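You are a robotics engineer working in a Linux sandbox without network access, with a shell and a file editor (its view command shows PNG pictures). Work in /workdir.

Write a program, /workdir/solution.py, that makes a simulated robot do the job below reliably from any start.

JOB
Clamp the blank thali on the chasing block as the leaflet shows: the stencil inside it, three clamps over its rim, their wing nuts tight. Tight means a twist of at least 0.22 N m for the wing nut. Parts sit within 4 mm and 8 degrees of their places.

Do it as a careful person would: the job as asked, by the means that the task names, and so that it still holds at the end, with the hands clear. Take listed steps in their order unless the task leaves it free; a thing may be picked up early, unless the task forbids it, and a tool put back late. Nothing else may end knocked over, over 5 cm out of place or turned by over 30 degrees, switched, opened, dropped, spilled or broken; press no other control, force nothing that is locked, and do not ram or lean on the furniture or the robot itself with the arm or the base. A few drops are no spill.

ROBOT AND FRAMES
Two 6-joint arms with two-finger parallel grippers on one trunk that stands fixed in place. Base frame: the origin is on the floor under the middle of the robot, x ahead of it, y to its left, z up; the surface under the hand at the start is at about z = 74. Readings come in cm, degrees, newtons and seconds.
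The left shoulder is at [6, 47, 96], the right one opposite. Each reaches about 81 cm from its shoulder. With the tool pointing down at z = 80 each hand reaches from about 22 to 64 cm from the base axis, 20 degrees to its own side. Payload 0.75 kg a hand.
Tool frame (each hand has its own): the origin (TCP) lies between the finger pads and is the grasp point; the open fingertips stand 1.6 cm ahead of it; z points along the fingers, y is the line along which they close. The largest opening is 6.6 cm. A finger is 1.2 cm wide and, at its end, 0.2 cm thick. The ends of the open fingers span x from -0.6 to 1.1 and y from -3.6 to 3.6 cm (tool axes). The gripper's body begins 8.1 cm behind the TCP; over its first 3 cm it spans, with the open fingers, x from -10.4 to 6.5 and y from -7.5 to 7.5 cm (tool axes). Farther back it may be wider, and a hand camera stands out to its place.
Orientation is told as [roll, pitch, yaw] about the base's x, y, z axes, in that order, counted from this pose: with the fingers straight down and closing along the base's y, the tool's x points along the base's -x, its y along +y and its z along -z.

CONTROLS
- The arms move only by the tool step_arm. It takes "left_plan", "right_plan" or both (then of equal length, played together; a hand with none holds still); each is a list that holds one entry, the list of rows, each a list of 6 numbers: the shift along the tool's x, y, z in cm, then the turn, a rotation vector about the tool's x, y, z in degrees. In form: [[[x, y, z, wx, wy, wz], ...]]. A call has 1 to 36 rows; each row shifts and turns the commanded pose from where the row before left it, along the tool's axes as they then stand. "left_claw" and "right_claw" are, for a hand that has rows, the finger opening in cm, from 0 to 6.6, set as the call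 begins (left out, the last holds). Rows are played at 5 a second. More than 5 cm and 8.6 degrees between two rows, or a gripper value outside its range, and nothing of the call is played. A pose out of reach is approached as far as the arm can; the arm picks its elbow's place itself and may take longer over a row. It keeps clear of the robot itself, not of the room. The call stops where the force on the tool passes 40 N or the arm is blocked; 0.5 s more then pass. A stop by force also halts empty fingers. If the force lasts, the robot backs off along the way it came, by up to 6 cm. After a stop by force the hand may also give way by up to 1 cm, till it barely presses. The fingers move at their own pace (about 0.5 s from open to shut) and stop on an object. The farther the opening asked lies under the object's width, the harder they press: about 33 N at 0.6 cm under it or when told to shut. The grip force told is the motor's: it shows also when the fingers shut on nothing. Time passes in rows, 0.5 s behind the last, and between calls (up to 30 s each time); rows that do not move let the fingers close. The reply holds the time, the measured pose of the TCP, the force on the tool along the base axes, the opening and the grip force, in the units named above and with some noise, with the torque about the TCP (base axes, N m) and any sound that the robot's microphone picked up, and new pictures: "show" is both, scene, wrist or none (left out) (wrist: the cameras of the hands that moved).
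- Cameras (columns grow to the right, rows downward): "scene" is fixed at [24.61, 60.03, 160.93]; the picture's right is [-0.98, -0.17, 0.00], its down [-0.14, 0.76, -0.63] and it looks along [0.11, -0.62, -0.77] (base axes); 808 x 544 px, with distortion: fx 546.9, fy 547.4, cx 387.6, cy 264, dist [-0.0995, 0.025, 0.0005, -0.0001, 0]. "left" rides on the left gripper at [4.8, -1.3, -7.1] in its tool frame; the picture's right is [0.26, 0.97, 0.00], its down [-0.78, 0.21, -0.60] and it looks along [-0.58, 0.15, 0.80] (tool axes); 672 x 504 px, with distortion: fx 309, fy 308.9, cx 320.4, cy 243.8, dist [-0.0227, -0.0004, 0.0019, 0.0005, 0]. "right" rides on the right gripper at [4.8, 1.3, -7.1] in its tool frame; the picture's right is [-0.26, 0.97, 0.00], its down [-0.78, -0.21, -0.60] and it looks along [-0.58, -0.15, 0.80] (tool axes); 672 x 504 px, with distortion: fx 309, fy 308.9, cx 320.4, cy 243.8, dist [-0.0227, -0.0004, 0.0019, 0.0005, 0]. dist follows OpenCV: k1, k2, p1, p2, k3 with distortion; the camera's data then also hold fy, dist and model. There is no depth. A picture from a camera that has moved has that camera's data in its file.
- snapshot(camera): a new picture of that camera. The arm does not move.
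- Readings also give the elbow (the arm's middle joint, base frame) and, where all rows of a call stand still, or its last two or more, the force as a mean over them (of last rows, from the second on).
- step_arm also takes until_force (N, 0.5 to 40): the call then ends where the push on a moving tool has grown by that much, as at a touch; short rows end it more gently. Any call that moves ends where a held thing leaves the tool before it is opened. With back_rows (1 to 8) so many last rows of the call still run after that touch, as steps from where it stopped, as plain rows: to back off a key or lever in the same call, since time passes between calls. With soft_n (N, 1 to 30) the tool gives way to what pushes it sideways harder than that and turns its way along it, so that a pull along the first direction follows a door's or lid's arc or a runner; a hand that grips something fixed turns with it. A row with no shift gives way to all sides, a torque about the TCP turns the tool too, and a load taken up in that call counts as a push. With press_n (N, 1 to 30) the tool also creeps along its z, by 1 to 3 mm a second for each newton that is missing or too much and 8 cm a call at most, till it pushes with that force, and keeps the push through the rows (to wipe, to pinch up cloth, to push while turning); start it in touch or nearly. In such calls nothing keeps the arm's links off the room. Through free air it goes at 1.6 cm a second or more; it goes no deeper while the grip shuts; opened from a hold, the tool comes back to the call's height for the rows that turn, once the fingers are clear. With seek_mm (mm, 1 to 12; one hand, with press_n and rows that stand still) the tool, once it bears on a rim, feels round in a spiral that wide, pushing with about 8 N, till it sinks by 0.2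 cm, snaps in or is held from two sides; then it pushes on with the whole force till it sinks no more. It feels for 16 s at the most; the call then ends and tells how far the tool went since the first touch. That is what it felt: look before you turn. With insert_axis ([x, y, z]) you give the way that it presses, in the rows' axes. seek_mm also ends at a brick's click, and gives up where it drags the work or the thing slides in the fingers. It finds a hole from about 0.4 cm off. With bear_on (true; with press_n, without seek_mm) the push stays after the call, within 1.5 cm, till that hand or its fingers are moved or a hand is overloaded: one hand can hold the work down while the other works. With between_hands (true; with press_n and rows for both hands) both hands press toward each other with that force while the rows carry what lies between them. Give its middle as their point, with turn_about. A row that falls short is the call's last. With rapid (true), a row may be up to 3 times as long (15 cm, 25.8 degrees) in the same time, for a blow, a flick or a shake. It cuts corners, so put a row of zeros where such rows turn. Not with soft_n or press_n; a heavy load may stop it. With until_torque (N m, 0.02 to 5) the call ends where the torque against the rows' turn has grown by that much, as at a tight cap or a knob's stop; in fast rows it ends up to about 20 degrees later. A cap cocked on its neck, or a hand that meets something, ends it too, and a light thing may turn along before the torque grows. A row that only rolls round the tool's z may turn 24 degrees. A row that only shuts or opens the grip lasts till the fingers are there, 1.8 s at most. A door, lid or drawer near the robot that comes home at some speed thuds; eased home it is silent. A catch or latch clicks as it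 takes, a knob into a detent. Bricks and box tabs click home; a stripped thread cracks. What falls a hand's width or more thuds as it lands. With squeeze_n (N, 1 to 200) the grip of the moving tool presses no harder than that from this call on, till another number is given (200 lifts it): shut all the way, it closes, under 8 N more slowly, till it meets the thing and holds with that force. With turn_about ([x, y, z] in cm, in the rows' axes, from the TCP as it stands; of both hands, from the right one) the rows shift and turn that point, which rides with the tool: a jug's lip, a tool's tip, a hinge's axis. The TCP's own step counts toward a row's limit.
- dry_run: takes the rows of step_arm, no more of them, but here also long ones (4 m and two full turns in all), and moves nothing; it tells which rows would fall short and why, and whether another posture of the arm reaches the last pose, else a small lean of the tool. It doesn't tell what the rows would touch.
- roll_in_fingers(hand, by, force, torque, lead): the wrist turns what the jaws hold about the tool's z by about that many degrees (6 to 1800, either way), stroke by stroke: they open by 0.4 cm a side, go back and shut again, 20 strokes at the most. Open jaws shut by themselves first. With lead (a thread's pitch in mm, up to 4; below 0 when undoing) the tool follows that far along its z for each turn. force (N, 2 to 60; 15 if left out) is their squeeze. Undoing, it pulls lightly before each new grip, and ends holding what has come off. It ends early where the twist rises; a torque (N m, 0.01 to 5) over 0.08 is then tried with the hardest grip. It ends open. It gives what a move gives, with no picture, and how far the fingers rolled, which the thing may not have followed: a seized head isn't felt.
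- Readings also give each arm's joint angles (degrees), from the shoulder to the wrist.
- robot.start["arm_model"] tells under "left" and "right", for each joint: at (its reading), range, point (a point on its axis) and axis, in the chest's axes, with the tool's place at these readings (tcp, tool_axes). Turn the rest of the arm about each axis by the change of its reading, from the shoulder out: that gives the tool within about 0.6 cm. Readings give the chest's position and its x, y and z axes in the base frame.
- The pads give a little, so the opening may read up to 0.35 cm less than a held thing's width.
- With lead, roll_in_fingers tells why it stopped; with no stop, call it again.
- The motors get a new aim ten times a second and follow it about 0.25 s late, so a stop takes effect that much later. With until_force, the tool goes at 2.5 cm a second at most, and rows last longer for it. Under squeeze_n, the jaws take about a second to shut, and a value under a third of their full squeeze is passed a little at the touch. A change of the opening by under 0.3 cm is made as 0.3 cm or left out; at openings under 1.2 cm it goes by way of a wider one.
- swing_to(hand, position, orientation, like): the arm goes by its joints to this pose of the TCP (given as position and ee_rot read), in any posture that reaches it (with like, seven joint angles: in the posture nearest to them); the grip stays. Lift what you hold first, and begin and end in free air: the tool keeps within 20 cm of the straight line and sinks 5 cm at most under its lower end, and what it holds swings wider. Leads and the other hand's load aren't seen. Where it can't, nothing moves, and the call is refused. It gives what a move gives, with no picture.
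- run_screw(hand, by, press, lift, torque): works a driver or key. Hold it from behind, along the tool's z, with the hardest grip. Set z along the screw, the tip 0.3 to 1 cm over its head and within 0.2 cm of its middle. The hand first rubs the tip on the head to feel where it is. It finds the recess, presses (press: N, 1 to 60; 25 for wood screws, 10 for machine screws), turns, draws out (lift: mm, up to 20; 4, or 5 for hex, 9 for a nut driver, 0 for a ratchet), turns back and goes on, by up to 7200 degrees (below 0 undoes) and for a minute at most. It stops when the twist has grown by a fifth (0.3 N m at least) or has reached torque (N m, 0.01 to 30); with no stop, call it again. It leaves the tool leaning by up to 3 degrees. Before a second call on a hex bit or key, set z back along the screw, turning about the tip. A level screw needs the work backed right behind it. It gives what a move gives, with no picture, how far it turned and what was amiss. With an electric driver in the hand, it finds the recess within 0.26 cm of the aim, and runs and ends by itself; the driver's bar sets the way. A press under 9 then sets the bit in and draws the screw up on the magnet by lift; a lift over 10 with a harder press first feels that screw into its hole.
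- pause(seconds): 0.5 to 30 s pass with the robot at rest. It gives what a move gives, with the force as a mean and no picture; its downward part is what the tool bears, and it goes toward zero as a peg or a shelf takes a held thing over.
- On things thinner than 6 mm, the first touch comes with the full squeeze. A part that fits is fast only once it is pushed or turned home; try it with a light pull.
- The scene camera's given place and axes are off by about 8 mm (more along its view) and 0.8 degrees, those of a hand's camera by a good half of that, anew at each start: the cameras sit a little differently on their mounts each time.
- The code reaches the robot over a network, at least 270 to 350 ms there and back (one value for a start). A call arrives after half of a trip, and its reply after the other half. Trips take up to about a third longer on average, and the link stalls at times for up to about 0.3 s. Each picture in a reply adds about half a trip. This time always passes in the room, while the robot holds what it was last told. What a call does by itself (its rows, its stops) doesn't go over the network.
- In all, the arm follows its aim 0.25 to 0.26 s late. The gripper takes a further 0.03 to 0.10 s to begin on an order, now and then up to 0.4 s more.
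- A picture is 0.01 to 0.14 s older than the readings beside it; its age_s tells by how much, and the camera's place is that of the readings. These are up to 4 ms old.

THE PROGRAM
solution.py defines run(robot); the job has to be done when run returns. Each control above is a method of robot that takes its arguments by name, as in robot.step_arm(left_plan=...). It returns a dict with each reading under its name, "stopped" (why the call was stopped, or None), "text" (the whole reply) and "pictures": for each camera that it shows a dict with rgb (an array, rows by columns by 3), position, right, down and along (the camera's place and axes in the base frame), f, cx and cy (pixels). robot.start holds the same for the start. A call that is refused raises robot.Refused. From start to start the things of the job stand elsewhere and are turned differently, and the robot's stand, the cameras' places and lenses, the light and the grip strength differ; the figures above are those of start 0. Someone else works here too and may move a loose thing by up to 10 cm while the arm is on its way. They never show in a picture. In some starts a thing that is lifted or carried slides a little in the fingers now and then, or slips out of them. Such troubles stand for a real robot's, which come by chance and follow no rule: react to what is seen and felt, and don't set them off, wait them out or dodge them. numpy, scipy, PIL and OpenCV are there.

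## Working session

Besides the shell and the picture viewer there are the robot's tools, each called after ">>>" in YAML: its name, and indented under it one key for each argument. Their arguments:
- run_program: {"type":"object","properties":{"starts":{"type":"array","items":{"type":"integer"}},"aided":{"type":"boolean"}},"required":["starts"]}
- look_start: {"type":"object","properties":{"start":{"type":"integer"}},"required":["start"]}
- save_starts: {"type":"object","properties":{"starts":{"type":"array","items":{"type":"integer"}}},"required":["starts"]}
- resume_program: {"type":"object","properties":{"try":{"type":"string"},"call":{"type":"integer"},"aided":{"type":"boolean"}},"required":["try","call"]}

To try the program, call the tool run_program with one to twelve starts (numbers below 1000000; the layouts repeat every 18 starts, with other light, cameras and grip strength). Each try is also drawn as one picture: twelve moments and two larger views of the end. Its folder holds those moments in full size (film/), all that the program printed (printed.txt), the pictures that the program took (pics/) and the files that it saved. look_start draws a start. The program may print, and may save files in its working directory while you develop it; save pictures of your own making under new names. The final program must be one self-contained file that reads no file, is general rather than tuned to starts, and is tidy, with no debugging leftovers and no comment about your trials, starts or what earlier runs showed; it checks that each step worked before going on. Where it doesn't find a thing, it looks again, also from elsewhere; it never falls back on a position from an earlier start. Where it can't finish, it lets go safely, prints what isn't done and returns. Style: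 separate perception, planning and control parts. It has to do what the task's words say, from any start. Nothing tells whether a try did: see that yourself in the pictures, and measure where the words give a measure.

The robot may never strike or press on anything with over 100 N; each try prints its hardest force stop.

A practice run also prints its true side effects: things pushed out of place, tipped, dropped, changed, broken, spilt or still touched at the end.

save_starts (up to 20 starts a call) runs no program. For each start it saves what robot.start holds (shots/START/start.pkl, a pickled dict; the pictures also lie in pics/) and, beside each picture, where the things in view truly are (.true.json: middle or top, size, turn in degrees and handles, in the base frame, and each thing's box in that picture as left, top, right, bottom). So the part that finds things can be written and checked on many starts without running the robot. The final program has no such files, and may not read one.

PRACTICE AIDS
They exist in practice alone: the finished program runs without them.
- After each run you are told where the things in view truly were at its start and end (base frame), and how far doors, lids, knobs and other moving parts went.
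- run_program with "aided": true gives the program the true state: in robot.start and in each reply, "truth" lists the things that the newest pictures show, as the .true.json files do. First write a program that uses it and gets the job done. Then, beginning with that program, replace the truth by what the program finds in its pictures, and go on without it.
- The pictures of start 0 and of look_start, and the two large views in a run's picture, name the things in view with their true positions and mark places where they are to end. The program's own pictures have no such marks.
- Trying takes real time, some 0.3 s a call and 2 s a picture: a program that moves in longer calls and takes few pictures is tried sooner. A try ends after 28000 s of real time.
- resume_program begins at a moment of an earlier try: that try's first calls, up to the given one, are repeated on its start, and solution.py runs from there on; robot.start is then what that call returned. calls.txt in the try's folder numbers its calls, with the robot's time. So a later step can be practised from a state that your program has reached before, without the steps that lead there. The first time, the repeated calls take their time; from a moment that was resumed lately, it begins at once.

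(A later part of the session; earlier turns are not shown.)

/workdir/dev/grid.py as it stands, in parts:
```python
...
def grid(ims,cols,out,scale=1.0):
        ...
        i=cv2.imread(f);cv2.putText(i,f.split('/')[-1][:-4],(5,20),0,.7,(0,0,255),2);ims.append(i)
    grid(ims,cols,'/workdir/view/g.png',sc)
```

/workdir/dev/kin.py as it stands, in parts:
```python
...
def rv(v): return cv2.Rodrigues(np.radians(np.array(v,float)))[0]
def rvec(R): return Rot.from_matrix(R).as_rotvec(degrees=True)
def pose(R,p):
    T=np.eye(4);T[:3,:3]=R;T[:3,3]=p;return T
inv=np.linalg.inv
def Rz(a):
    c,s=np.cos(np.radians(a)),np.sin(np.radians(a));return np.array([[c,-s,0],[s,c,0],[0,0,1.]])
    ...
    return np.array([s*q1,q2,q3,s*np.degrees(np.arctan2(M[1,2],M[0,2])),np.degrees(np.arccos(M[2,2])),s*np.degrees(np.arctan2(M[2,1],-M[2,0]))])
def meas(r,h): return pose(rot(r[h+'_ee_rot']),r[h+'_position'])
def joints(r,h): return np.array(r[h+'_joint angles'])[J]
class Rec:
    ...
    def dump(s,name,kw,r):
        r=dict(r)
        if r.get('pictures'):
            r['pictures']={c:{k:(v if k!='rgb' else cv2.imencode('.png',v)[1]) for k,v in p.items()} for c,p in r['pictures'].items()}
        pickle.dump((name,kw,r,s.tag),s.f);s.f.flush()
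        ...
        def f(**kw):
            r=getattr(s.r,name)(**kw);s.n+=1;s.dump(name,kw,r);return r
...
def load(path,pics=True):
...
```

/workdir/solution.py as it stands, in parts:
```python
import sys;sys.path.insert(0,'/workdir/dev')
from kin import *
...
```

>>> run_program:
  starts: [0]
  aided: true

```text
start 0: the program ran to its end; ended at 142 s after 83 calls; force stops 0; side effects: none; picture: runs/004_start0/film.png
truly, at the start (base frame, cm): chasing block middle [40.7, -2.1, 79.9], turned -92.0 degrees; blank brass thali middle [47.6, 25.2, 76.2], turned -2.0 degrees; leaf stencil middle [49.0, -35.6, 76.9], turned 60.0 degrees; step clamp middle [36.0, -20.3, 75.8], turned 1.0 degrees; step clamp middle [25.7, -26.1, 75.8], turned 95.0 degrees; step clamp middle [25.6, -36.9, 75.1], turned -55.0 degrees; wing nut middle [24.5, 15.9, 75.0], turned -69.0 degrees; wing nut middle [23.0, 26.3, 74.8], turned -70.0 degrees; wing nut middle [31.1, 18.2, 76.0], turned -132.0 degrees; chasing set board middle [40.2, -2.0, 76.2], turned -92.0 degrees
truly, at the end (base frame, cm): chasing block middle [40.7, -2.1, 79.9], turned -92.0 degrees; blank brass thali middle [47.6, 25.2, 76.2], turned -2.0 degrees; leaf stencil middle [49.0, -35.6, 76.9], turned 60.0 degrees; step clamp middle [36.0, -20.3, 75.8], turned 1.0 degrees; step clamp middle [25.7, -26.1, 75.8], turned 95.0 degrees; step clamp middle [25.6, -36.9, 75.1], turned -55.0 degrees; wing nut middle [24.5, 15.9, 75.0], turned -69.0 degrees; wing nut middle [23.0, 26.3, 74.8], turned -70.0 degrees; wing nut middle [31.1, 18.2, 76.0], turned -132.0 degrees; chasing set board middle [40.2, -2.0, 76.2], turned -92.0 degrees; chasing block leaflet middle [72.0, 0.7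, 87.3], turned -100.0 degrees
21, -0.03] g 6.6 
66 r [ 43.91 -12.31  88.57] e [-0.09 -0.31 -1.43] dq [-0.15  1.52  0.08 -0.1   0.2  -0.15] F [-3.4, -3.4, -5.1] [0.14, -0.19, 0.02] g 6.6 
67 r [ 43.95 -12.27  88.7 ] e [-0.05 -0.27 -1.4 ] dq [-0.15  1.57 -0.02 -0.1   0.04 -0.15] F [-2.5, -2.7, -5.4] [0.19, -0.25, 0.02] g 6.6 
68 r [ 43.93 -12.26  88.77] e [-0.07 -0.26 -1.43] dq [-0.15  1.62 -0.01 -0.1   0.19 -0.15] F [-3.6, -4.1, -5.8] [0.21, -0.24, 0.0] g 6.6 
69 r [ 43.94 -12.25  88.82] e [-0.06 -0.25 -1.48] dq [-0.15  1.67  0.1  -0.1   0.03 -0.15] F [-1.5, -2.3, -5.4] [0.22, -0.22, 0.06] g 6.6 
70 r [ 43.93 -12.28  88.91] e [-0.07 -0.28 -1.49] dq [-0.15  1.62  0.01 -0.1   0.17 -0.15] F [-3.8, -4.3, -4.8] [0.24, -0.24, 0.02] g 6.6 
71 r [ 43.89 -12.27  89.01] e [-0.11 -0.27 -1.59] dq [-0.15  1.72  0.03 -0.1   0.15 -0.15] F [-1.9, -2.6, -6.2] [0.22, -0.22, -0.01] g 6.6 
72 r [ 43.92 -12.25  89.18] e [-0.08 -0.25 -1.62] dq [-0.15  1.82 -0.05 -0.1   0.13 -0.15] F [-2.8, -2.7, -5.6] [0.23, -0.26, 0.05] g 6.6 
73 r [ 43.87 -12.27  89.24] e [-0.13 -0.27 -1.76] dq [-0.15  1.91  0.18 -0.1   0.01 -0.15] F [-0.4, -0.9, -5.8] [0.21, -0.25, 0.02] g 6.6 
74 r [ 43.84 -12.3   89.33] e [-0.16 -0.3  -1.87] dq [-0.15  1.9   0.31 -0.1  -0.01 -0.15] F [-1.1, -2.0, -6.4] [0.23, -0.27, 0.05] g 6.6 
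75 r [ 43.84 -12.29  89.38] e [-0.16 -0.29 -1.62] dq [-0.05  1.81 -0.02 -0.1   0.31 -0.15] F [5.0, 4.2, -3.7] [-0.02, -0.01, 0.06] g 6.6 
76 r [ 43.87 -12.25  89.41] e [-0.13 -0.25 -1.39] dq [-0.05  1.72 -0.25 -0.1   0.53 -0.15] F [9.4, 6.3, -1.1] [-0.19, 0.24, -0.01] g 6.6 
77 r [ 43.94 -12.18  89.43] e [-0.06 -0.18 -1.17] dq [-0.05  1.52 -0.37 -0.1   0.55 -0.15] F [10.9, 9.5, 0.0] [-0.24, 0.26, 0.05] g 6.6 
78 r [ 44.03 -12.09  89.44] e [ 0.03 -0.09 -0.96] dq [-0.05  1.42 -0.59 -0.1   0.57 -0.15] F [11.4, 9.9, 2.3] [-0.23, 0.24, 0.04] g 6.6 
79 r [ 44.07 -12.05  89.4 ] e [ 0.07 -0.05 -0.8 ] dq [-0.05  1.32 -0.71 -0.1   0.59 -0.15] F [11.0, 9.4, 1.6] [-0.22, 0.22, 0.02] g 6.6 
80 r [ 44.06 -12.07  89.31] e [ 0.06 -0.07 -0.69] dq [-0.05  1.12 -0.72 -0.1   0.6  -0.15] F [7.1, 5.9, 0.8] [-0.24, 0.23, 0.02] g 6.6 
81 r [ 44.04 -12.07  89.16] e [ 0.04 -0.07 -0.64] dq [-0.05  1.02 -0.63 -0.1   0.51 -0.15] F [9.1, 9.2, 1.9] [-0.25, 0.26, 0.01] g 6.6 
82 r [ 44.08 -12.03  89.15] e [ 0.08 -0.03 -0.45] dq [-0.05  0.91 -0.74 -0.1   0.62 -0.15] F [6.3, 6.8, 2.6] [-0.21, 0.26, 0.0] g 6.6 
83 r [ 44.06 -12.04  89.14] e [ 0.06 -0.04 -0.86] dq [-0.05  1.12 -0.32 -0.1  -0.   -0.15] F [2.5, 1.1, -2.4] [0.24, -0.26, 0.03] g 6.6
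```

```bash
cd /workdir; cut -c1-150 runs/004_start0/printed.txt | head -66 | sed 's/  */ /g'| cut -d'F' -f1; cat > dev/show.py <<'E'
import sys;sys.path.insert(0,'/workdir/dev')
from kin import *;from grid import grid
import glob
# show.py run cols scale n[:cam][:x0,y0,x1,y1] ...
run=glob.glob(f'/workdir/runs/{sys.argv[1]}*')[0];L=load(run);ims=[]
for a in sys.argv[4:]:
    a=a.split(':');P=L[int(a[0])][2]['pictures'];c=[k for k in P if len(a)<2 or k.startswith(a[1])][0]
    i=P[c]['rgb'][:,:,::-1].copy()
    if len(a)>2:x0,y0,x1,y1=map(int,a[2].split(','));i=i[y0:y1,x0:x1].copy()
    i=cv2.resize(i,None,fx=float(sys.argv[3]),fy=float(sys.argv[3]),interpolation=cv2.INTER_CUBIC if float(sys.argv[3])>1 else cv2.INTER_AREA)
    cv2.putText(i,a[0],(3,18),0,.6,(0,0,255),2);ims.append(i)
grid(ims,int(sys.argv[2]),'/workdir/view/g.png')
E
python3 dev/show.py 004 2 1 2 3 4 5 6 7 8 10
```

```text
1 r [ 33.18 -37.92 99.73] e [ 0.18 0.08 -0.27] dq [-0.03 1.04 -0.54 0.1 0.3 -0.03] 
2 l [51.5 2.89 97.22] e [-0.5 -0.11 0.22] dq [ 0.36 -0.41 -0.06 1.12 0.77 -0.67] 
3 l [56.81 7.7 94.83] e [-0.19 -0.3 0.83] dq [ 0.27 -0.69 -0.5 1.33 0.05 -0.52] 
4 l [56.09 -2.92 92.32] e [0.09 0.08 0.32] dq [-0.22 -0.58 0.24 0.84 -0.33 -0.26] 
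5 l [28.19 5.74 98.84] e [ 0.19 -0.26 -1.16] dq [ 0.1 1.69 -0.52 -0.11 -0.18 -0.32] 
6 l [32.11 3.96 93.93] e [ 0.11 -0.04 -1.07] dq [-0.24 1.58 -0.63 0.5 0.45 -0.34] 
7 l [34.89 6.82 88.34] e [-0.11 -0.18 0.34] dq [ 0.14 -0.25 -0.24 0.3 0.28 0.04] 
8 l [35.76 11.82 87.07] e [-0.24 -0.18 -0.93] dq [ 0.2 1.44 -0.48 0.5 0.24 0.1 ] 
9 l [35.84 13.8 86.34] e [-0.16 -0.2 0.34] dq [ 0.11 -0.63 0.34 0.36 -0.28 -0.25] 
10 l [35.94 11.72 85.45] e [-0.06 -0.28 0.45] dq [ 0.18 -0.51 0. 0.57 -0.04 -0.3 ] 
11 l [31.9 16.09 89.89] e [-0.1 0.09 -0.11] dq [-0.11 -0.02 0.28 0.2 -0.06 -0.21] 
12 l [24.34 15.87 84.51] e [-0.16 -0.03 -0.49] dq [ 0.15 1.08 -0.37 0.2 0.29 0.15] 
13 l [22.64 15.53 79.6 ] e [ 0.14 -0.37 0.6 ] dq [ 0.05 -0.78 -0.29 0.1 0.26 0.05] 
14 l [24.42 17.59 79.08] e [-0.08 -0.31 0.08] dq [ 0.35 0.14 -0.56 0.2 0.52 0.05] 
15 l [26.32 15.77 79.44] e [-0.18 -0.13 0.44] dq [ 0.19 -0.98 0.63 0.4 -0.55 0.29] 
16 l [24.36 16.06 84.24] e [-0.14 0.16 -0.76] dq [ 0.05 1.08 0.13 0.1 -0.31 -0.15] 
17 l [22.86 26.09 84.53] e [-0.14 -0.21 -0.27] dq [ 0.29 0.9 -0.28 0.4 -0.02 -0.41] 
18 l [21.02 25.84 79.34] e [ 0.02 -0.46 0.54] dq [ 0.43 -1.16 -0.11 0.4 0.17 0.13] 
19 l [21.17 26.1 79.14] e [-1.83 -2.2 0.34] dq [ 5.87 -0.4 -0.71 1.1 0.21 83.87] 
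20 l [21.17 26.12 79.13] e [-3.83 -0.18 0.33] dq [ 6.15 -3.85 5.32 1.1 -2.27 164.15] 
21 l [21.2 26.49 79.3 ] e [-1.8 0.19 -5.5 ] dq [ 2.69 8.6 4.82 0.5 -13.02 66.69] 
22 l [30.86 17.91 86.51] e [-0.24 -0.29 0.51] dq [ 0.47 -0.84 0.21 0.3 -0.06 -0.93] 
23 l [29.26 17.78 80.84] e [ 0.16 -0.42 0.84] dq [ 0.13 -1.03 -0.43 0.3 0.36 -0.87] 
24 l [31.03 19.63 80.57] e [-0.07 -0.57 0.57] dq [ 0.62 -0.66 -0.31 0. 0.18 0.12] 
25 l [32.93 17.94 80.72] e [-0.17 -0.26 0.72] dq [ 0.36 -1.06 0.16 0.1 0.3 -0.34] 
26 l [31.12 18.07 85.53] e [ 0.02 -0.13 -0.47] dq [ 0.07 0.86 -0.29 -0.1 -0.26 -1.03] 
27 l [34.64 19.81 91.31] e [-0.36 -0.19 -0.69] dq [ 0.45 0.89 0.16 0.3 -0.05 -0.75] 
28 l [34.67 19.79 91.38] e [-0.33 -0.21 -0.62] dq [ 0.45 0.79 0.16 0.3 -0.05 -0.65] 
29 l [34.72 19.8 91.49] e [-0.28 -0.2 -0.51] dq [ 0.35 0.79 0.06 0.3 -0.05 -0.65] 
30 l [34.74 19.79 91.54] e [-0.26 -0.21 -0.46] dq [ 0.35 0.69 0.06 0.3 -0.05 -0.65] 
31 l [34.81 19.85 91.56] e [-0.19 -0.15 -0.44] dq [ 0.35 0.59 -0.04 0.1 -0.05 -0.65] 
32 r [ 43.99 -12.11 90.14] e [-0.01 -0.11 0.14] dq [-0.05 -0.18 0.08 0. 0.2 -0.05] 
33 r [ 44.14 -11.96 90.22] e [0.04 0.04 0.22] dq [ 0.03 0.06 -0.43 0. 0.47 0.03] 
34 r [ 44.15 -11.94 90.23] e [-0.05 0.06 0.23] dq [ 0.1 -0.1 -0.25 0. 0.35 0.1 ] 
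35 r [ 44.19 -11.92 90.19] e [-0.11 0.08 0.19] dq [ 0.18 -0.07 -0.15 0. 0.32 0.18] 
36 r [ 44.24 -11.96 90.18] e [-0.16 0.04 0.18] dq [ 0.15 -0.23 0.04 0. 0.29 0.25] 
37 r [ 44.38 -11.98 90.17] e [-0.22 0.02 0.17] dq [ 0.2 -0.27 0.23 0. 0.14 0.3 ] 
38 r [ 44.67 -11.96 90.21] e [-0.13 0.04 0.21] dq [ 0.15 -0.2 -0.07 0. 0.37 0.25] 
39 r [ 44.89 -11.96 90.2 ] e [-0.11 0.04 0.2 ] dq [ 0.09 -0.14 -0.17 0. 0.41 0.19] 
40 r [ 45.03 -12. 90.17] e [-0.17 0. 0.17] dq [ 0.14 -0.19 0.15 0. 0.24 0.24] 
41 r [ 45.07 -11.97 90.22] e [0.07 0.03 0.22] dq [-0.01 0.16 -0.77 0. 0.71 0.09] 
42 r [ 44.99 -11.97 90.15] e [0.19 0.03 0.15] dq [-0.05 0.5 -1.27 -0.1 0.97 -0.05] 
43 r [ 44.78 -12.01 89.84] e [ 0.18 -0.01 -0.16] dq [-0.1 0.83 -1.27 -0.1 0.94 -0.1 ] 
44 r [ 44.54 -12.06 89.42] e [ 0.14 -0.06 -0.58] dq [-0.15 1.17 -1.06 -0.1 0.79 -0.15] 
45 r [ 44.32 -12.07 89.04] e [ 0.12 -0.07 -0.96] dq [-0.1 1.5 -0.85 -0.1 0.55 -0.1 ] 
46 r [ 44.18 -12.09 88.87] e [ 0.18 -0.09 -1.13] dq [-0.15 1.82 -1.02 -0.1 0.6 -0.25] 
47 r [ 43.92 -12.17 88.57] e [ 0.12 -0.17 -1.43] dq [-0.2 2.15 -0.89 -0.1 0.65 -0.2 ] 
48 r [ 43.67 -12.23 88.44] e [ 0.07 -0.23 -1.56] dq [-0.25 2.06 -0.65 -0.1 0.49 -0.25] 
49 r [ 43.78 -12.11 88.58] e [-0.22 -0.11 -1.42] dq [ 0.15 1.42 0.18 -0.1 -0. 0.05] 
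50 r [ 43.87 -12.06 88.83] e [-0.13 -0.16 -1.17] dq [-0.03 1.27 0.04 -0.1 0.08 -0.03] 
51 r [ 43.92 -12. 88.94] e [-0.08 -0.2 -1.06] dq [-0.11 1.12 0.11 -0.1 0.07 -0.11] 
52 r [ 44.02 -11.93 89.1 ] e [ 0.02 -0.23 -0.9 ] dq [-0.19 0.97 0.08 -0.1 0.05 -0.19] 
53 r [ 44.08 -11.78 89.38] e [ 0.08 -0.18 -0.62] dq [-0.17 0.82 -0.25 -0.1 0.23 -0.17] 
54 r [ 44.07 -11.64 89.53] e [ 0.07 -0.24 -0.47] dq [-0.23 0.51 0.09 -0.1 0.1 -0.23] 
55 r [ 44.09 -11.38 89.9 ] e [ 0.09 -0.18 -0.1 ] dq [-0.19 0.2 -0.16 -0.1 0.26 -0.19] 
56 r [ 44.15 -11.15 90.14] e [ 0.15 -0.15 0.14] dq [-0.25 -0.11 -0.1 -0.1 0.21 -0.25] 
57 r [ 44.08 -10.93 90.12] e [ 0.08 -0.13 0.12] dq [-0.11 -0.13 0.07 -0.1 0.06 -0.11] 
58 r [ 44.09 -10.92 90.12] e [0.09 0.08 0.12] dq [ 0.05 0.19 -0.5 -0.1 0.31 0.05] 
59 r [ 44.01 -11.03 89.98] e [ 0.01 0.17 -0.02] dq [ 0.21 0.5 -0.76 -0.1 0.56 0.21] 
60 r [ 44. -11.27 89.7 ] e [ 0. 0.13 -0.3 ] dq [ 0.17 0.81 -0.81 -0.1 0.6 0.27] 
61 r [ 44.07 -11.41 89.64] e [ 0.07 0.19 -0.36] dq [ 0.13 1.12 -1.25 -0.1 0.73 0.23] 
62 r [ 44.01 -11.7 89.27] e [ 0.01 0.1 -0.73] dq [ 0.09 1.42 -0.99 -0.1 0.67 0.19] 
63 r [ 44.01 -11.82 89.18] e [ 0.01 0.18 -0.82] dq [ 0.15 1.62 -1.32 -0.1 0.9 0.25] 
64 r [ 44.01 -12.04 88.93] e [ 0.01 0.16 -1.07] dq [ 0.12 1.92 -1.35 -0.1 0.83 0.22] 
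65 r [ 43.9 -12.32 88.53] e [-0.1 0.08 -1.47] dq [ 0.18 2.21 -0.97 -0.1 0.65 0.18] 
66 r [ 43.91 -12.31 88.57] e [-0.09 -0.31 -1.43] dq [-0.15 1.52 0.08 -0.1 0.2 -0.15] 
```

View /workdir/view/g.png

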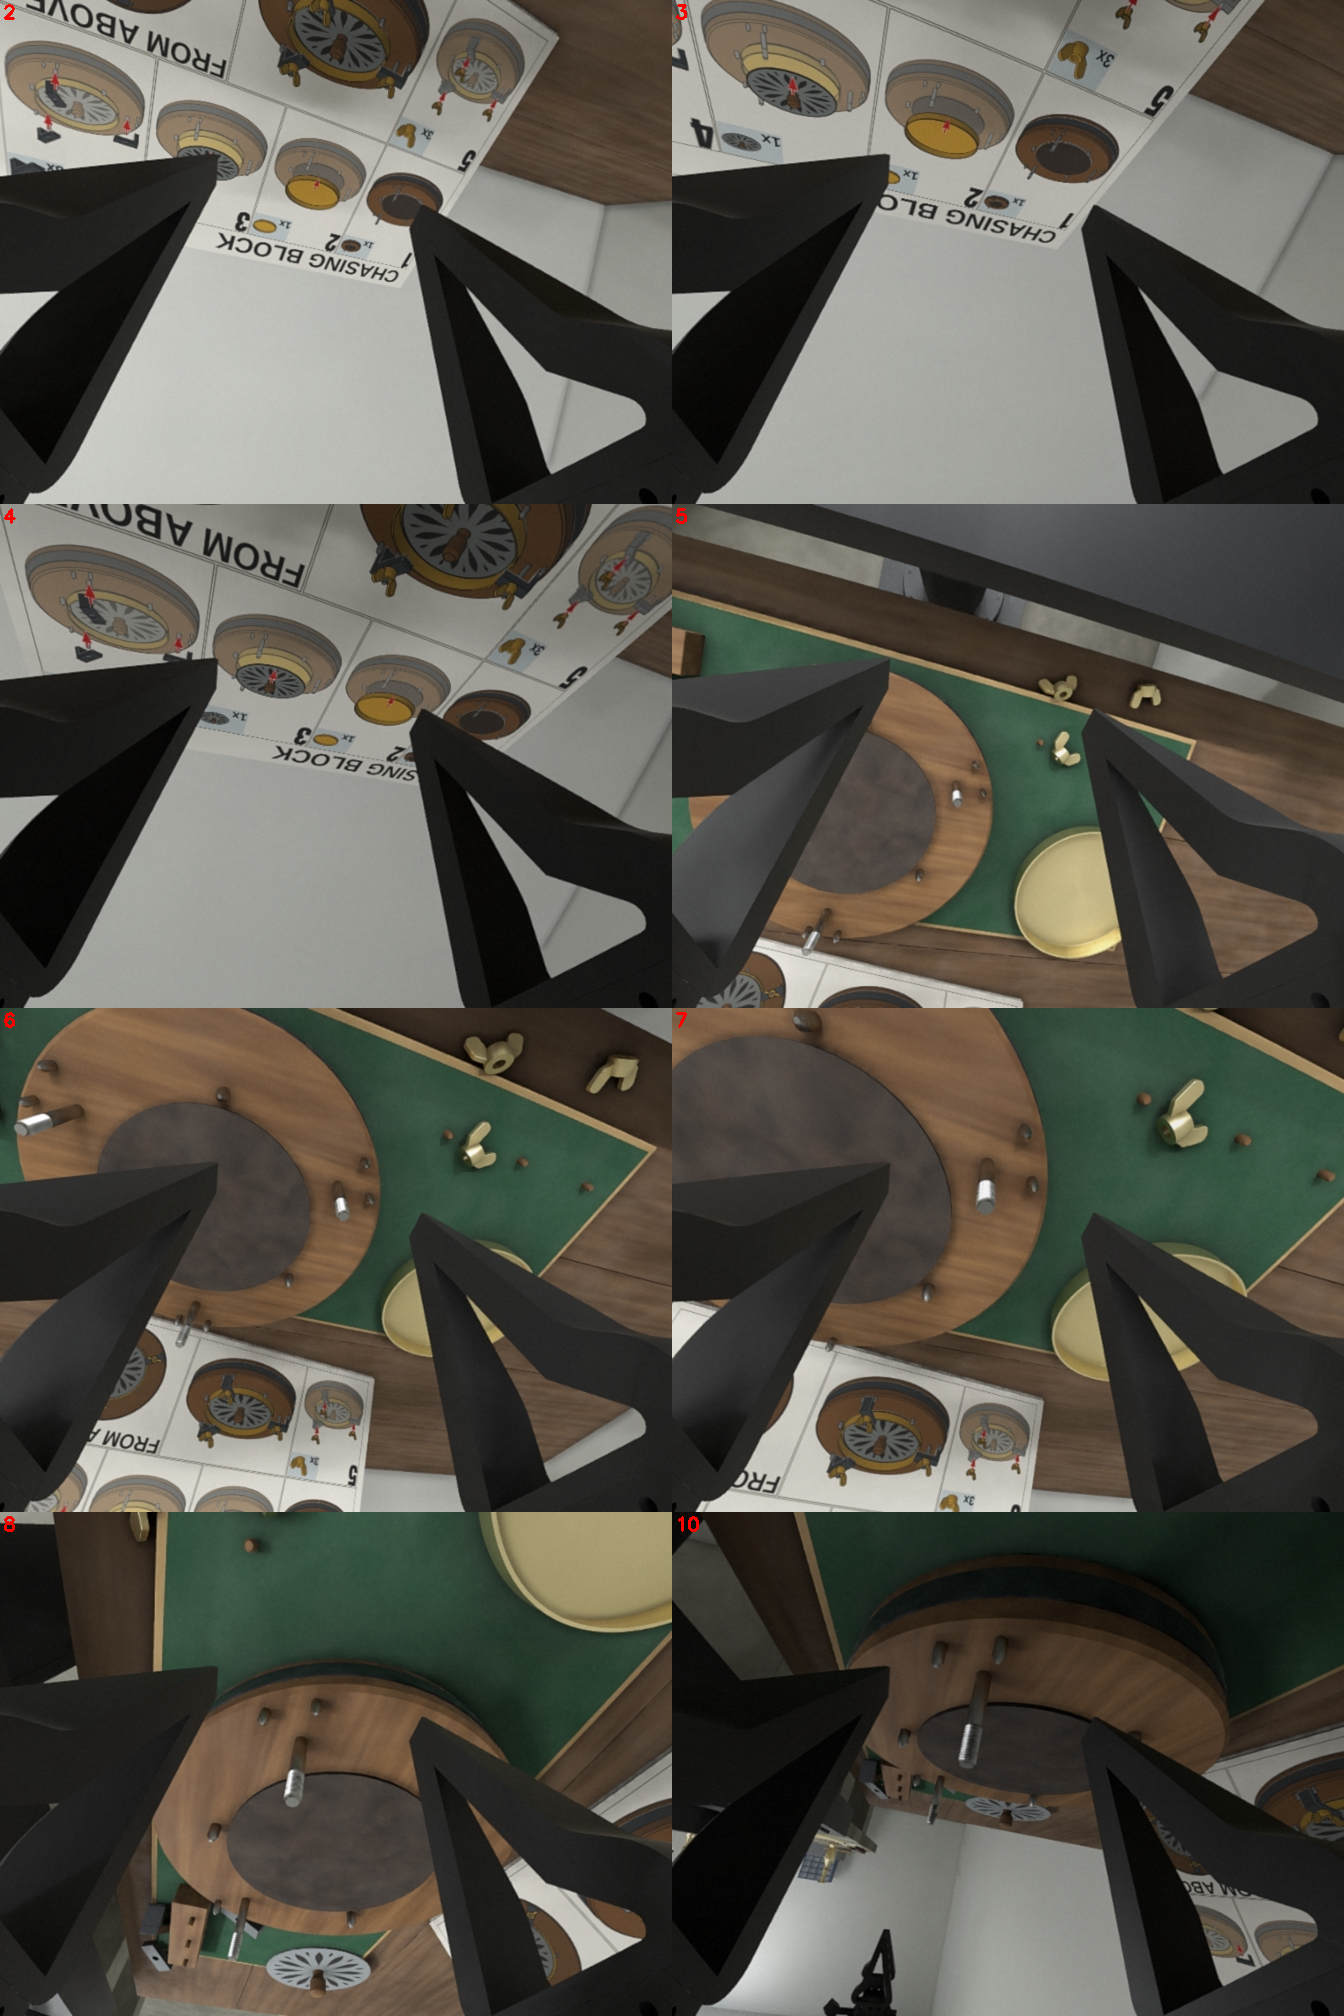

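```bash
cd /workdir; sed -n '19,21p' runs/004_start0/printed.txt | cut -d'F' -f2- | cut -c1-500;  python3 dev/show.py 004 3 2.2 13:l:200,0,400,200 14:l:200,0,400,200 15:l:200,0,400,200 18:l:200,0,400,200 23:l:200,0,400,200 24:l:200,0,400,200 25:l:200,0,400,200 10:l:200,100,400,300 9:l:150,0,350,200
```

```text
 [-0.4, -2.1, 2.7] [0.21, 0.12, -0.03] g 6.6  left hand out of reach, approached as far as the arm can: row 3 (row 3: the arm would meet the robot's body; short by 0.3 cm and 7.0 degrees)
 [-0.6, -1.6, 3.3] [0.21, 0.11, -0.05] g 6.6  left hand out of reach, approached as far as the arm can: row 1 (row 1: the arm would meet the robot's body; short by 0.2 cm and 7.0 degrees)
 [0.3, -0.2, -6.5] [-0.28, -0.13, 0.14] g 6.6  left hand out of reach, approached as far as the arm can: row 2 (row 2: the arm would meet the robot's body; short by 0.3 cm and 3.0 degrees)
```

View /workdir/view/g.png

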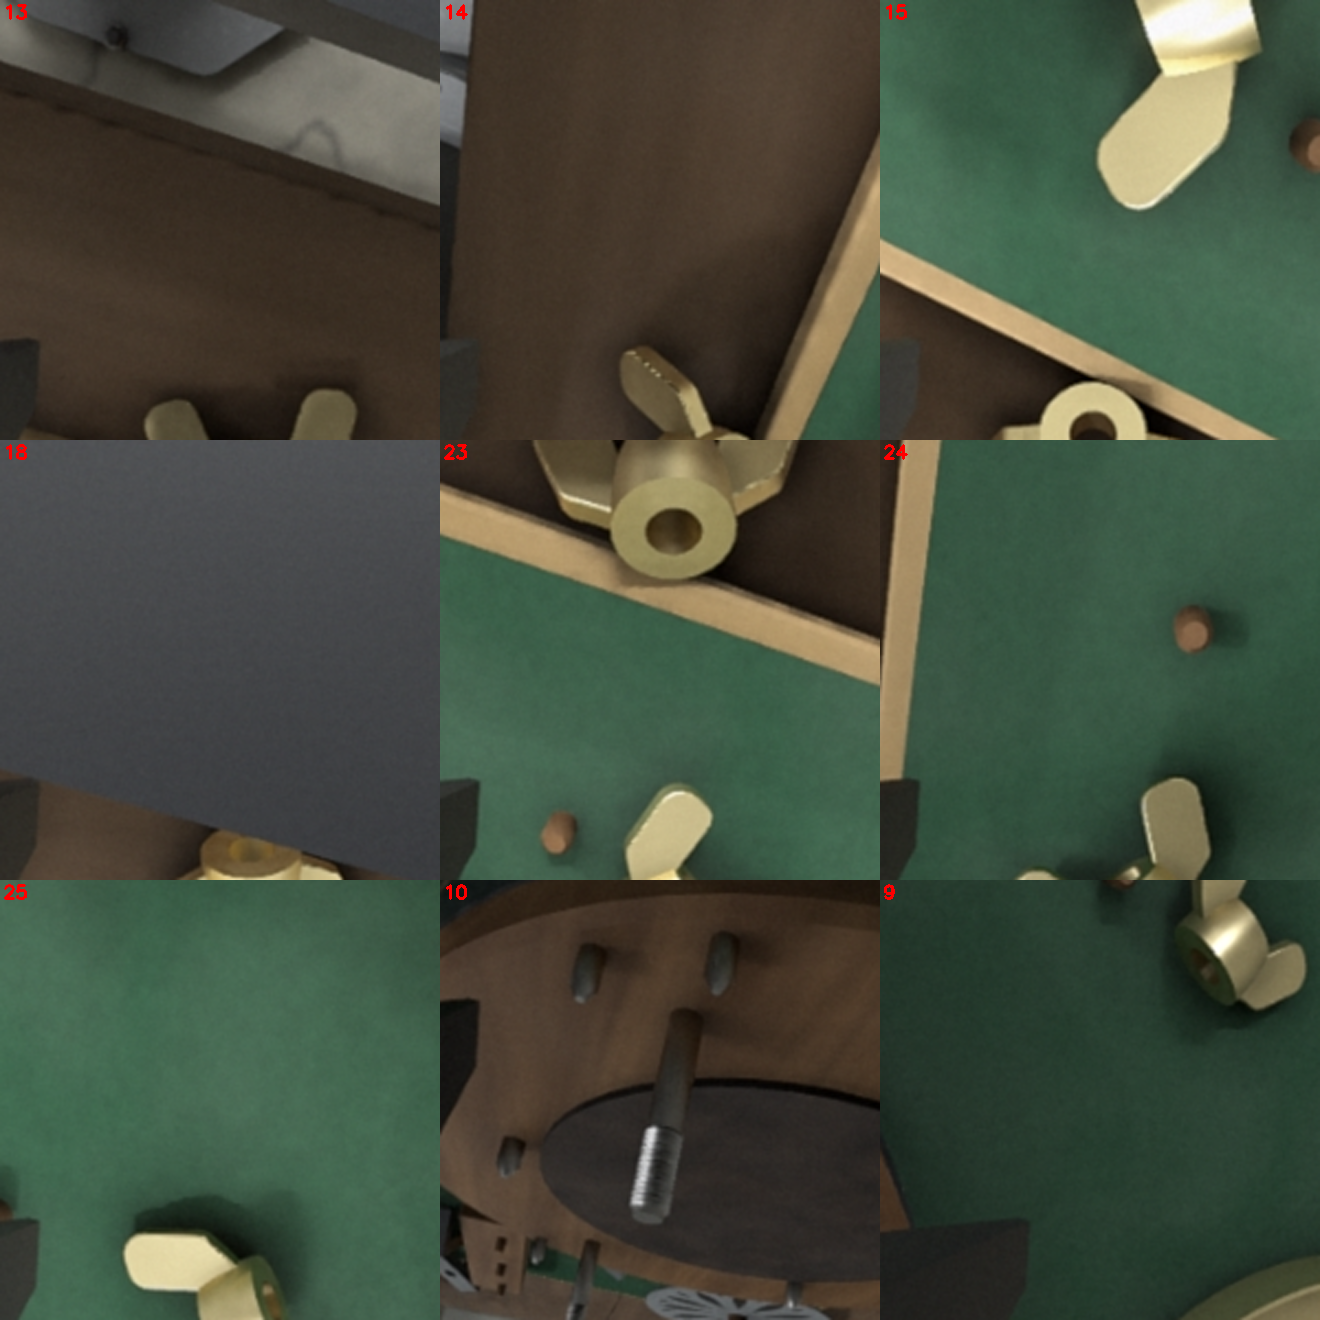

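```bash
cd /workdir; python3 dev/show.py 004 3 2.2 13:l:200,130,400,330 14:l:200,130,400,330 15:l:200,130,400,330 23:l:200,130,400,330 24:l:200,130,400,330 25:l:200,130,400,330; cp view/g.png view/a.png;  python3 dev/show.py 004 3 .66 27 28 29 30 31 18; python3 -c "
import cv2,numpy as np
a=cv2.imread('view/a.png');b=cv2.imread('view/g.png');w=min(a.shape[1],b.shape[1]);cv2.imwrite('view/g.png',np.vstack([a[:,:w],b[:,:w]]))"
```

```text
(no output)
```

View /workdir/view/g.png

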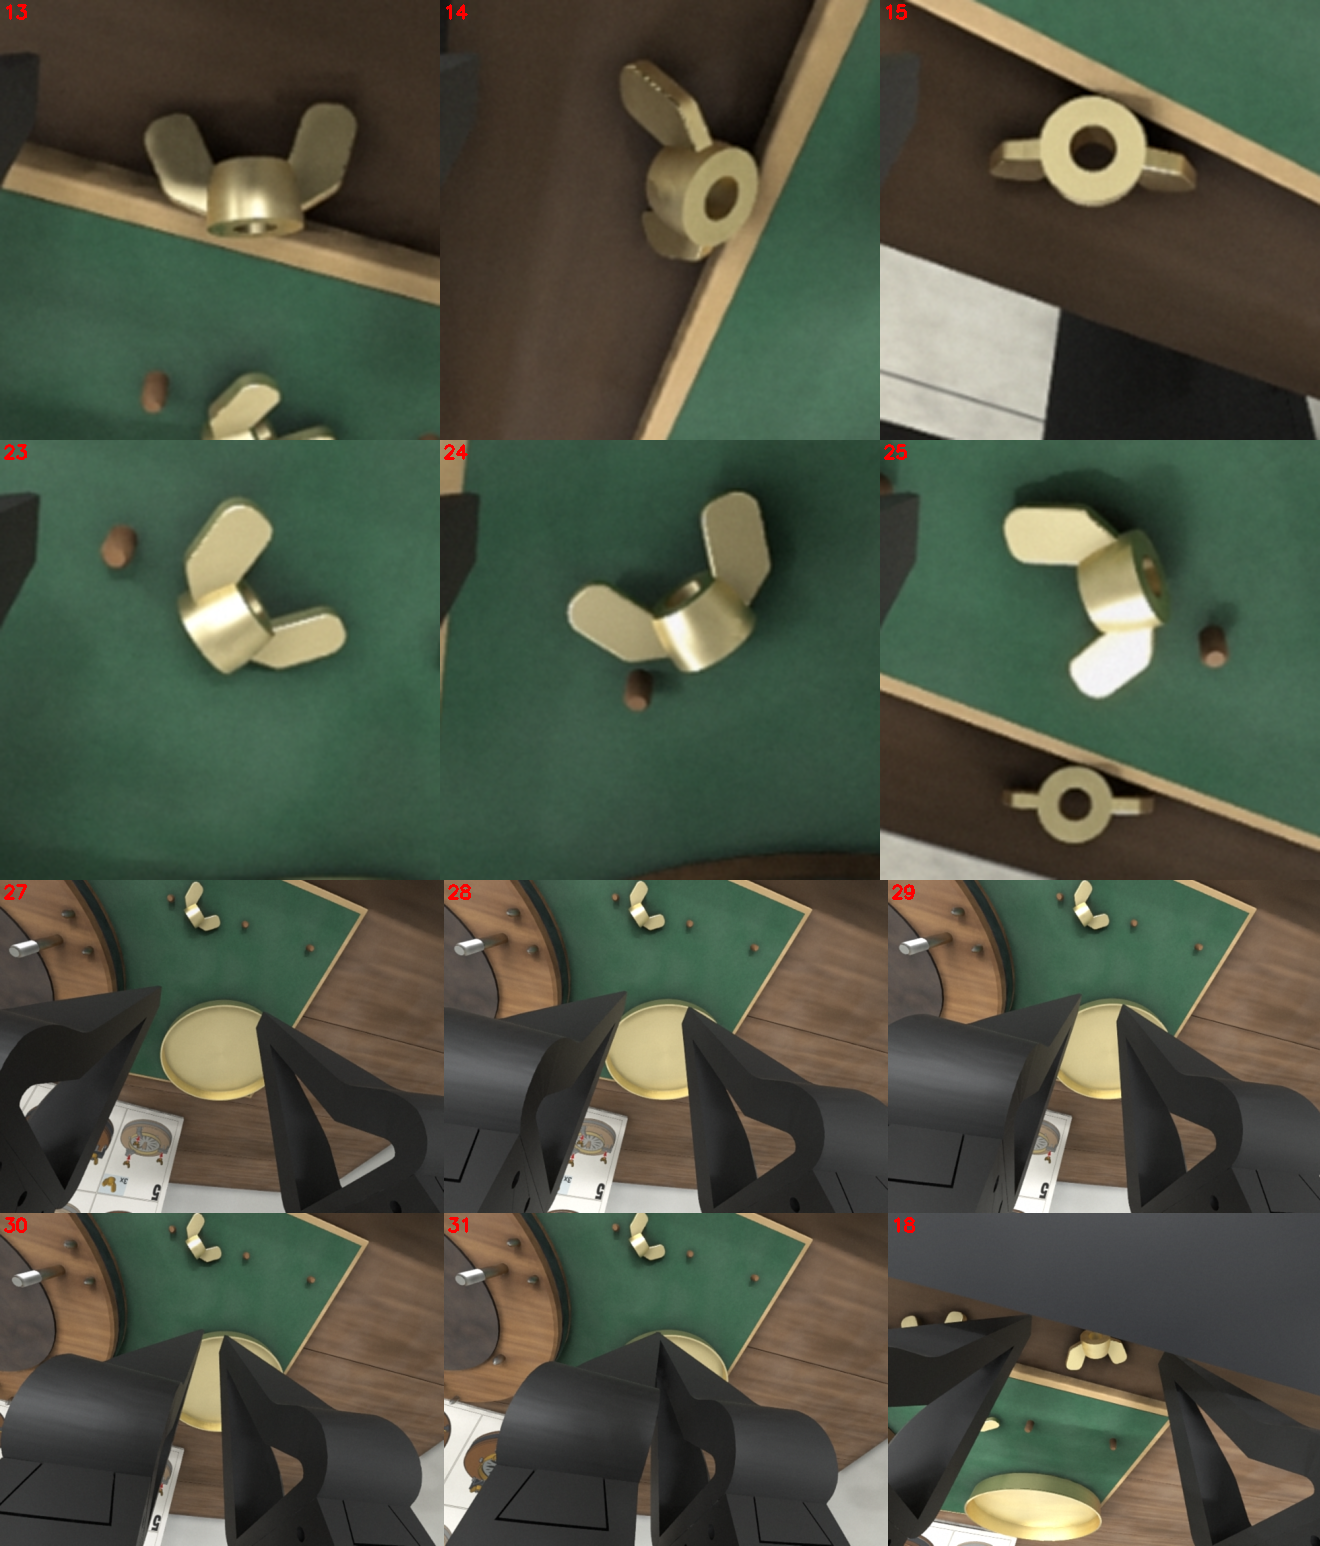

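```bash
cd /workdir; cat > dev/vis.py <<'E'
from kin import *
from scipy.spatial import ConvexHull
def apply(T,P): return P@T[:3,:3].T+T[:3,3]
def unit(v): return v/np.linalg.norm(v,axis=-1,keepdims=True)
class View:
    def __init__(s,pic):
        s.rgb=pic['rgb'];s.f=np.array([pic['f'],pic.get('fy',pic['f'])]);s.c=np.array([pic['cx'],pic['cy']]);s.dist=np.array(pic.get('dist',np.zeros(5)),float)
        s.T=pose(Rot.from_matrix(np.c_[pic['right'],pic['down'],pic['along']]).as_matrix(),pic['position']);s.read=s.T.copy()
        s.img=cv2.GaussianBlur(np.log(s.rgb.astype(np.float32)+25),(0,0),.7);s.hidden=np.zeros(s.rgb.shape[:2],np.uint8)
    def pix(s,C):
        x=C[...,:2]/np.maximum(C[...,2:],.3);r=np.minimum((x*x).sum(-1,keepdims=True),4);k1,k2,p1,p2,_=s.dist;p=np.array([p2,p1])
        return (x*(1+k1*r+k2*r*r+2*(x@p)[...,None])+r*p)*s.f+s.c
    def project(s,P): return s.pix(apply(inv(s.T),P))
    def rays(s,uv):
        K=np.array([[s.f[0],0,s.c[0]],[0,s.f[1],s.c[1]],[0,0,1]]);x=cv2.undistortPoints(np.array(uv,float).reshape(-1,1,2),K,s.dist)[:,0]
        return np.c_[x,np.ones(len(x))]
    def onplane(s,uv,z):
        d=s.rays(uv)@s.T[:3,:3].T;return s.T[:3,3]+d*((z-s.T[2,3])/d[:,2])[:,None]
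def ring(r,z,n,x=0,y=0):
    a=np.arange(n)*2*np.pi/n;return np.c_[x+r*np.cos(a),y+r*np.sin(a),np.full(n,z)]
class Shape:
    def __init__(s,step): s.step=step;s.P=np.zeros((0,3));s.D=np.zeros((0,3));s.cones=[];s.hulls=[];s.planes=[];s.count=[]
    def circle(s,r,z,x=0,y=0,n=None):
        p=ring(r,z,n or max(10,int(2*np.pi*r/s.step)),x,y);s.P=np.r_[s.P,p];s.D=np.r_[s.D,np.c_[y-p[:,1],p[:,0]-x,0*p[:,0]]/r]
    def line(s,a,b,n=None):
        a,b=np.array(a,float),np.array(b,float);n=n or max(1,round(np.linalg.norm(b-a)/s.step));t=(np.arange(n)[:,None]+.5)/n
        s.P=np.r_[s.P,a+t*(b-a)];s.D=np.r_[s.D,np.tile(unit(b-a),(n,1))]
    def solid(s,V):
        V=np.array(V,float);s.hulls.append(V);s.planes.append(np.unique(ConvexHull(V).equations.round(5),axis=0))
    def cone(s,r0,z0,r1,z1,x=0,y=0,n=4,sides=16):
        s.cones+=[(x,y,r0+t*(r1-r0),z0+t*(z1-z0),(r1-r0)/(z1-z0)) for t in (np.arange(n)+.5)/n]
        s.solid(np.r_[ring(r0,z0,sides,x,y),ring(r1,z1,sides,x,y)])
    def blocks(s,eye,P,skin=.02):
        hid=np.zeros(len(P),bool)
        for E in s.planes:
            a=P@E[:,:3].T+E[:,3]+skin;b=(eye-P)@E[:,:3].T;t=-a/np.where(np.abs(b)<1e-9,1e-9,b)
            hid|=np.maximum(np.where(b<0,t,0).max(1),0)<np.minimum(np.where(b>=0,t,1).min(1),1)
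        return hid
    def edges(s,eye):
        P,D=[s.P],[s.D]
        if s.cones:
            x,y,r,z,k=np.array(s.cones).T;e=eye[:2]-np.c_[x,y];c=(r+k*(eye[2]-z))/np.linalg.norm(e,axis=1)
            for sg in(-1,1):
                a=np.arctan2(e[:,1],e[:,0])+sg*np.arccos(np.clip(c,-1,1))
                P.append(np.c_[x+r*np.cos(a),y+r*np.sin(a),z]);D.append(unit(np.c_[k*np.cos(a),k*np.sin(a),1+0*a]))
        P,D=np.concatenate(P),np.concatenate(D)
        return P,D,~s.blocks(eye,P)
def match(view,C,D,reach):
    """nearest strong edge along the normals of points C (camera frame)"""
    u=view.pix(C);t=unit(view.pix(C+.01*D)-u+1e-9);n=np.c_[-t[:,1],t[:,0]]
    k=np.arange(-reach-2,reach+2.1,1.)
    g=(u[:,None,None]+k[:,None,None]*n[:,None,None]+np.array([-1.5,0,1.5])[:,None]*t[:,None,None]).astype(np.float32).reshape(len(u),-1,2)
    v=cv2.remap(view.img,g,None,cv2.INTER_LINEAR,borderMode=cv2.BORDER_REPLICATE).reshape(len(u),len(k),3,3).mean(2)
    d=v[:,2:]-v[:,:-2];m=d.mean(2,keepdims=True);e=np.sqrt(m[...,0]**2+3*((d-m)**2).sum(2))
    c=e[:,1:-1];k=k[2:-2];sc=np.where((c>=e[:,:-2])&(c>=e[:,2:]),np.sqrt(c)*np.exp(-.7*(k/reach)**2),0)
    j=sc.argmax(1);i=np.arange(len(u));a,b,c=e[i,j],e[i,j+1],e[i,j+2]
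    off=k[j]+np.clip(.5*(a-c)/np.minimum(a-2*b+c,-1e-6),-.5,.5)
    h,w=view.hidden.shape;ok=(C[:,2]>1)&(u>2).all(1)&(u<[w-3,h-3]).all(1)
    ui=np.clip(u.round().astype(int),0,[w-1,h-1]);ok&=view.hidden[ui[:,1],ui[:,0]]==0
    return u,n,off,np.where(sc[i,j]>0,np.clip((b-.03)/.12,0,1),0),ok
def nudge(T,x): return T@pose(rv(x[3:]),x[:3])
def fit(view,shape,M,reaches=(12,8,5,3,2,2),sig=(1,5)):
    """M: model pose in the camera frame"""
    M0=M;W=np.diag(1/np.repeat(sig,3)**2.)
    for reach in reaches:
        P,D,vis=shape.edges(inv(M)[:3,3]);P,D=P[vis],D[vis]
        u,n,off,w,ok=match(view,apply(M,P),D@M[:3,:3].T,reach);P,u,n,off,w=P[ok],u[ok],n[ok],off[ok],w[ok]
        Jm=np.stack([((view.pix(apply(nudge(M,e*.01),P))-u)*n).sum(1)*100 for e in np.eye(6)],1)
        E=inv(M0)@M;x0=np.r_[E[:3,3],rvec(E[:3,:3])];x=np.zeros(6)
        for s in (1,.6,.35,.25):
            ww=w/(1+((off-Jm@x)/max(.6,s*reach))**2)**2
            H=(Jm.T*ww)@Jm+W;x=np.linalg.solve(H,(Jm.T*ww)@off-W@x0)
        M=nudge(M,x)
    return M,(w*np.exp(-.5*(off-Jm@x)**2)).sum()/max(len(w),1),len(w),H
def draw(view,items,sc=2,box=None):
    im=cv2.resize(view.rgb[:,:,::-1],None,fx=sc,fy=sc,interpolation=cv2.INTER_CUBIC)
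    for it in items:
        shape,M=it[:2];P,D,vis=shape.edges(inv(M)[:3,3]);C=apply(M,P[vis]);C=C[C[:,2]>1]
        for u in (view.pix(C)+.5)*sc-.5: cv2.circle(im,tuple(int(a) for a in np.clip(u*8,-1e6,1e6)),6,it[2] if len(it)>2 else (0,0,255),-1,cv2.LINE_AA,3)
    if box is not None: x0,y0,x1,y1=[int(max(b,0)*sc) for b in box];im=im[y0:y1,x0:x1]
    return im
def block_shape(g):
    R,ztop,ch,rp,hp,rs,zs,sr,gr,gy,lr,pr,ph,lh,hb1,hb0=g
    s=Shape(.5);s.circle(R-ch,ztop,n=140);s.circle(R,ztop-ch,n=140);s.circle(rp,ztop+hp,n=90);s.cone(R,0,R,ztop-ch,n=0,sides=48);s.cone(R,ztop-ch,R-ch,ztop,n=0,sides=48)
    s.circle(R,hb1,n=80);s.circle(R,hb0,n=80)
    for k in range(3):
        Q=Rz(90+120*k)
        x,y,_=Q@[rs,0,0];s.cone(sr,ztop,sr,zs-.08,x,y,n=16);s.circle(sr-.07,zs,x,y,n=12)
        for px,py,h in((gr,gy,ph),(gr,-gy,ph),(lr*.5,lr*.866,lh)):
            x,y,_=Q@[px,py,0];s.cone(pr,ztop,pr,ztop+h,x,y,n=4)
    return s
G0=[13.5,4.5,.3,7.7,.3,9.9,9.4,.4,12,1.4,8.7,.3,1.0,.8,3.2,1.3]
E
cat > dev/t1.py <<'E'
from vis import *;from grid import grid
L=load('runs/004_start0');B=pose(Rz(-92),[40.7,-2.1,75.2]);S=block_shape(G0);ims=[]
for n in(6,7,8,10):
    v=View(L[n][2]['pictures']['left']);M=inv(v.T)@B
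    M2,q,c,H=fit(v,S,M,(25,20,15,10,8,5,3,2))
    print(n,q,c,(B@inv(M2))[:3,3]-v.T[:3,3],rvec((B@inv(M2))[:3,:3]@v.T[:3,:3].T))
    ims.append(draw(v,[(S,M,(255,0,0)),(S,M2)],1.4,(0,0,560,460)))
grid(ims,2,'view/g.png')
E
PYTHONPATH=dev python3 dev/t1.py
```

```text
Traceback (most recent call last):
  File "/workdir/dev/t1.py", line 1, in <module>
    from vis import *;from grid import grid
    ^^^^^^^^^^^^^^^^^
  File "/workdir/dev/vis.py", line 1, in <module>
    from kin import *
  File "/workdir/dev/kin.py", line 1, in <module>
    import numpy as np, pickle, cv2
ModuleNotFoundError: No module named 'cv2'
```

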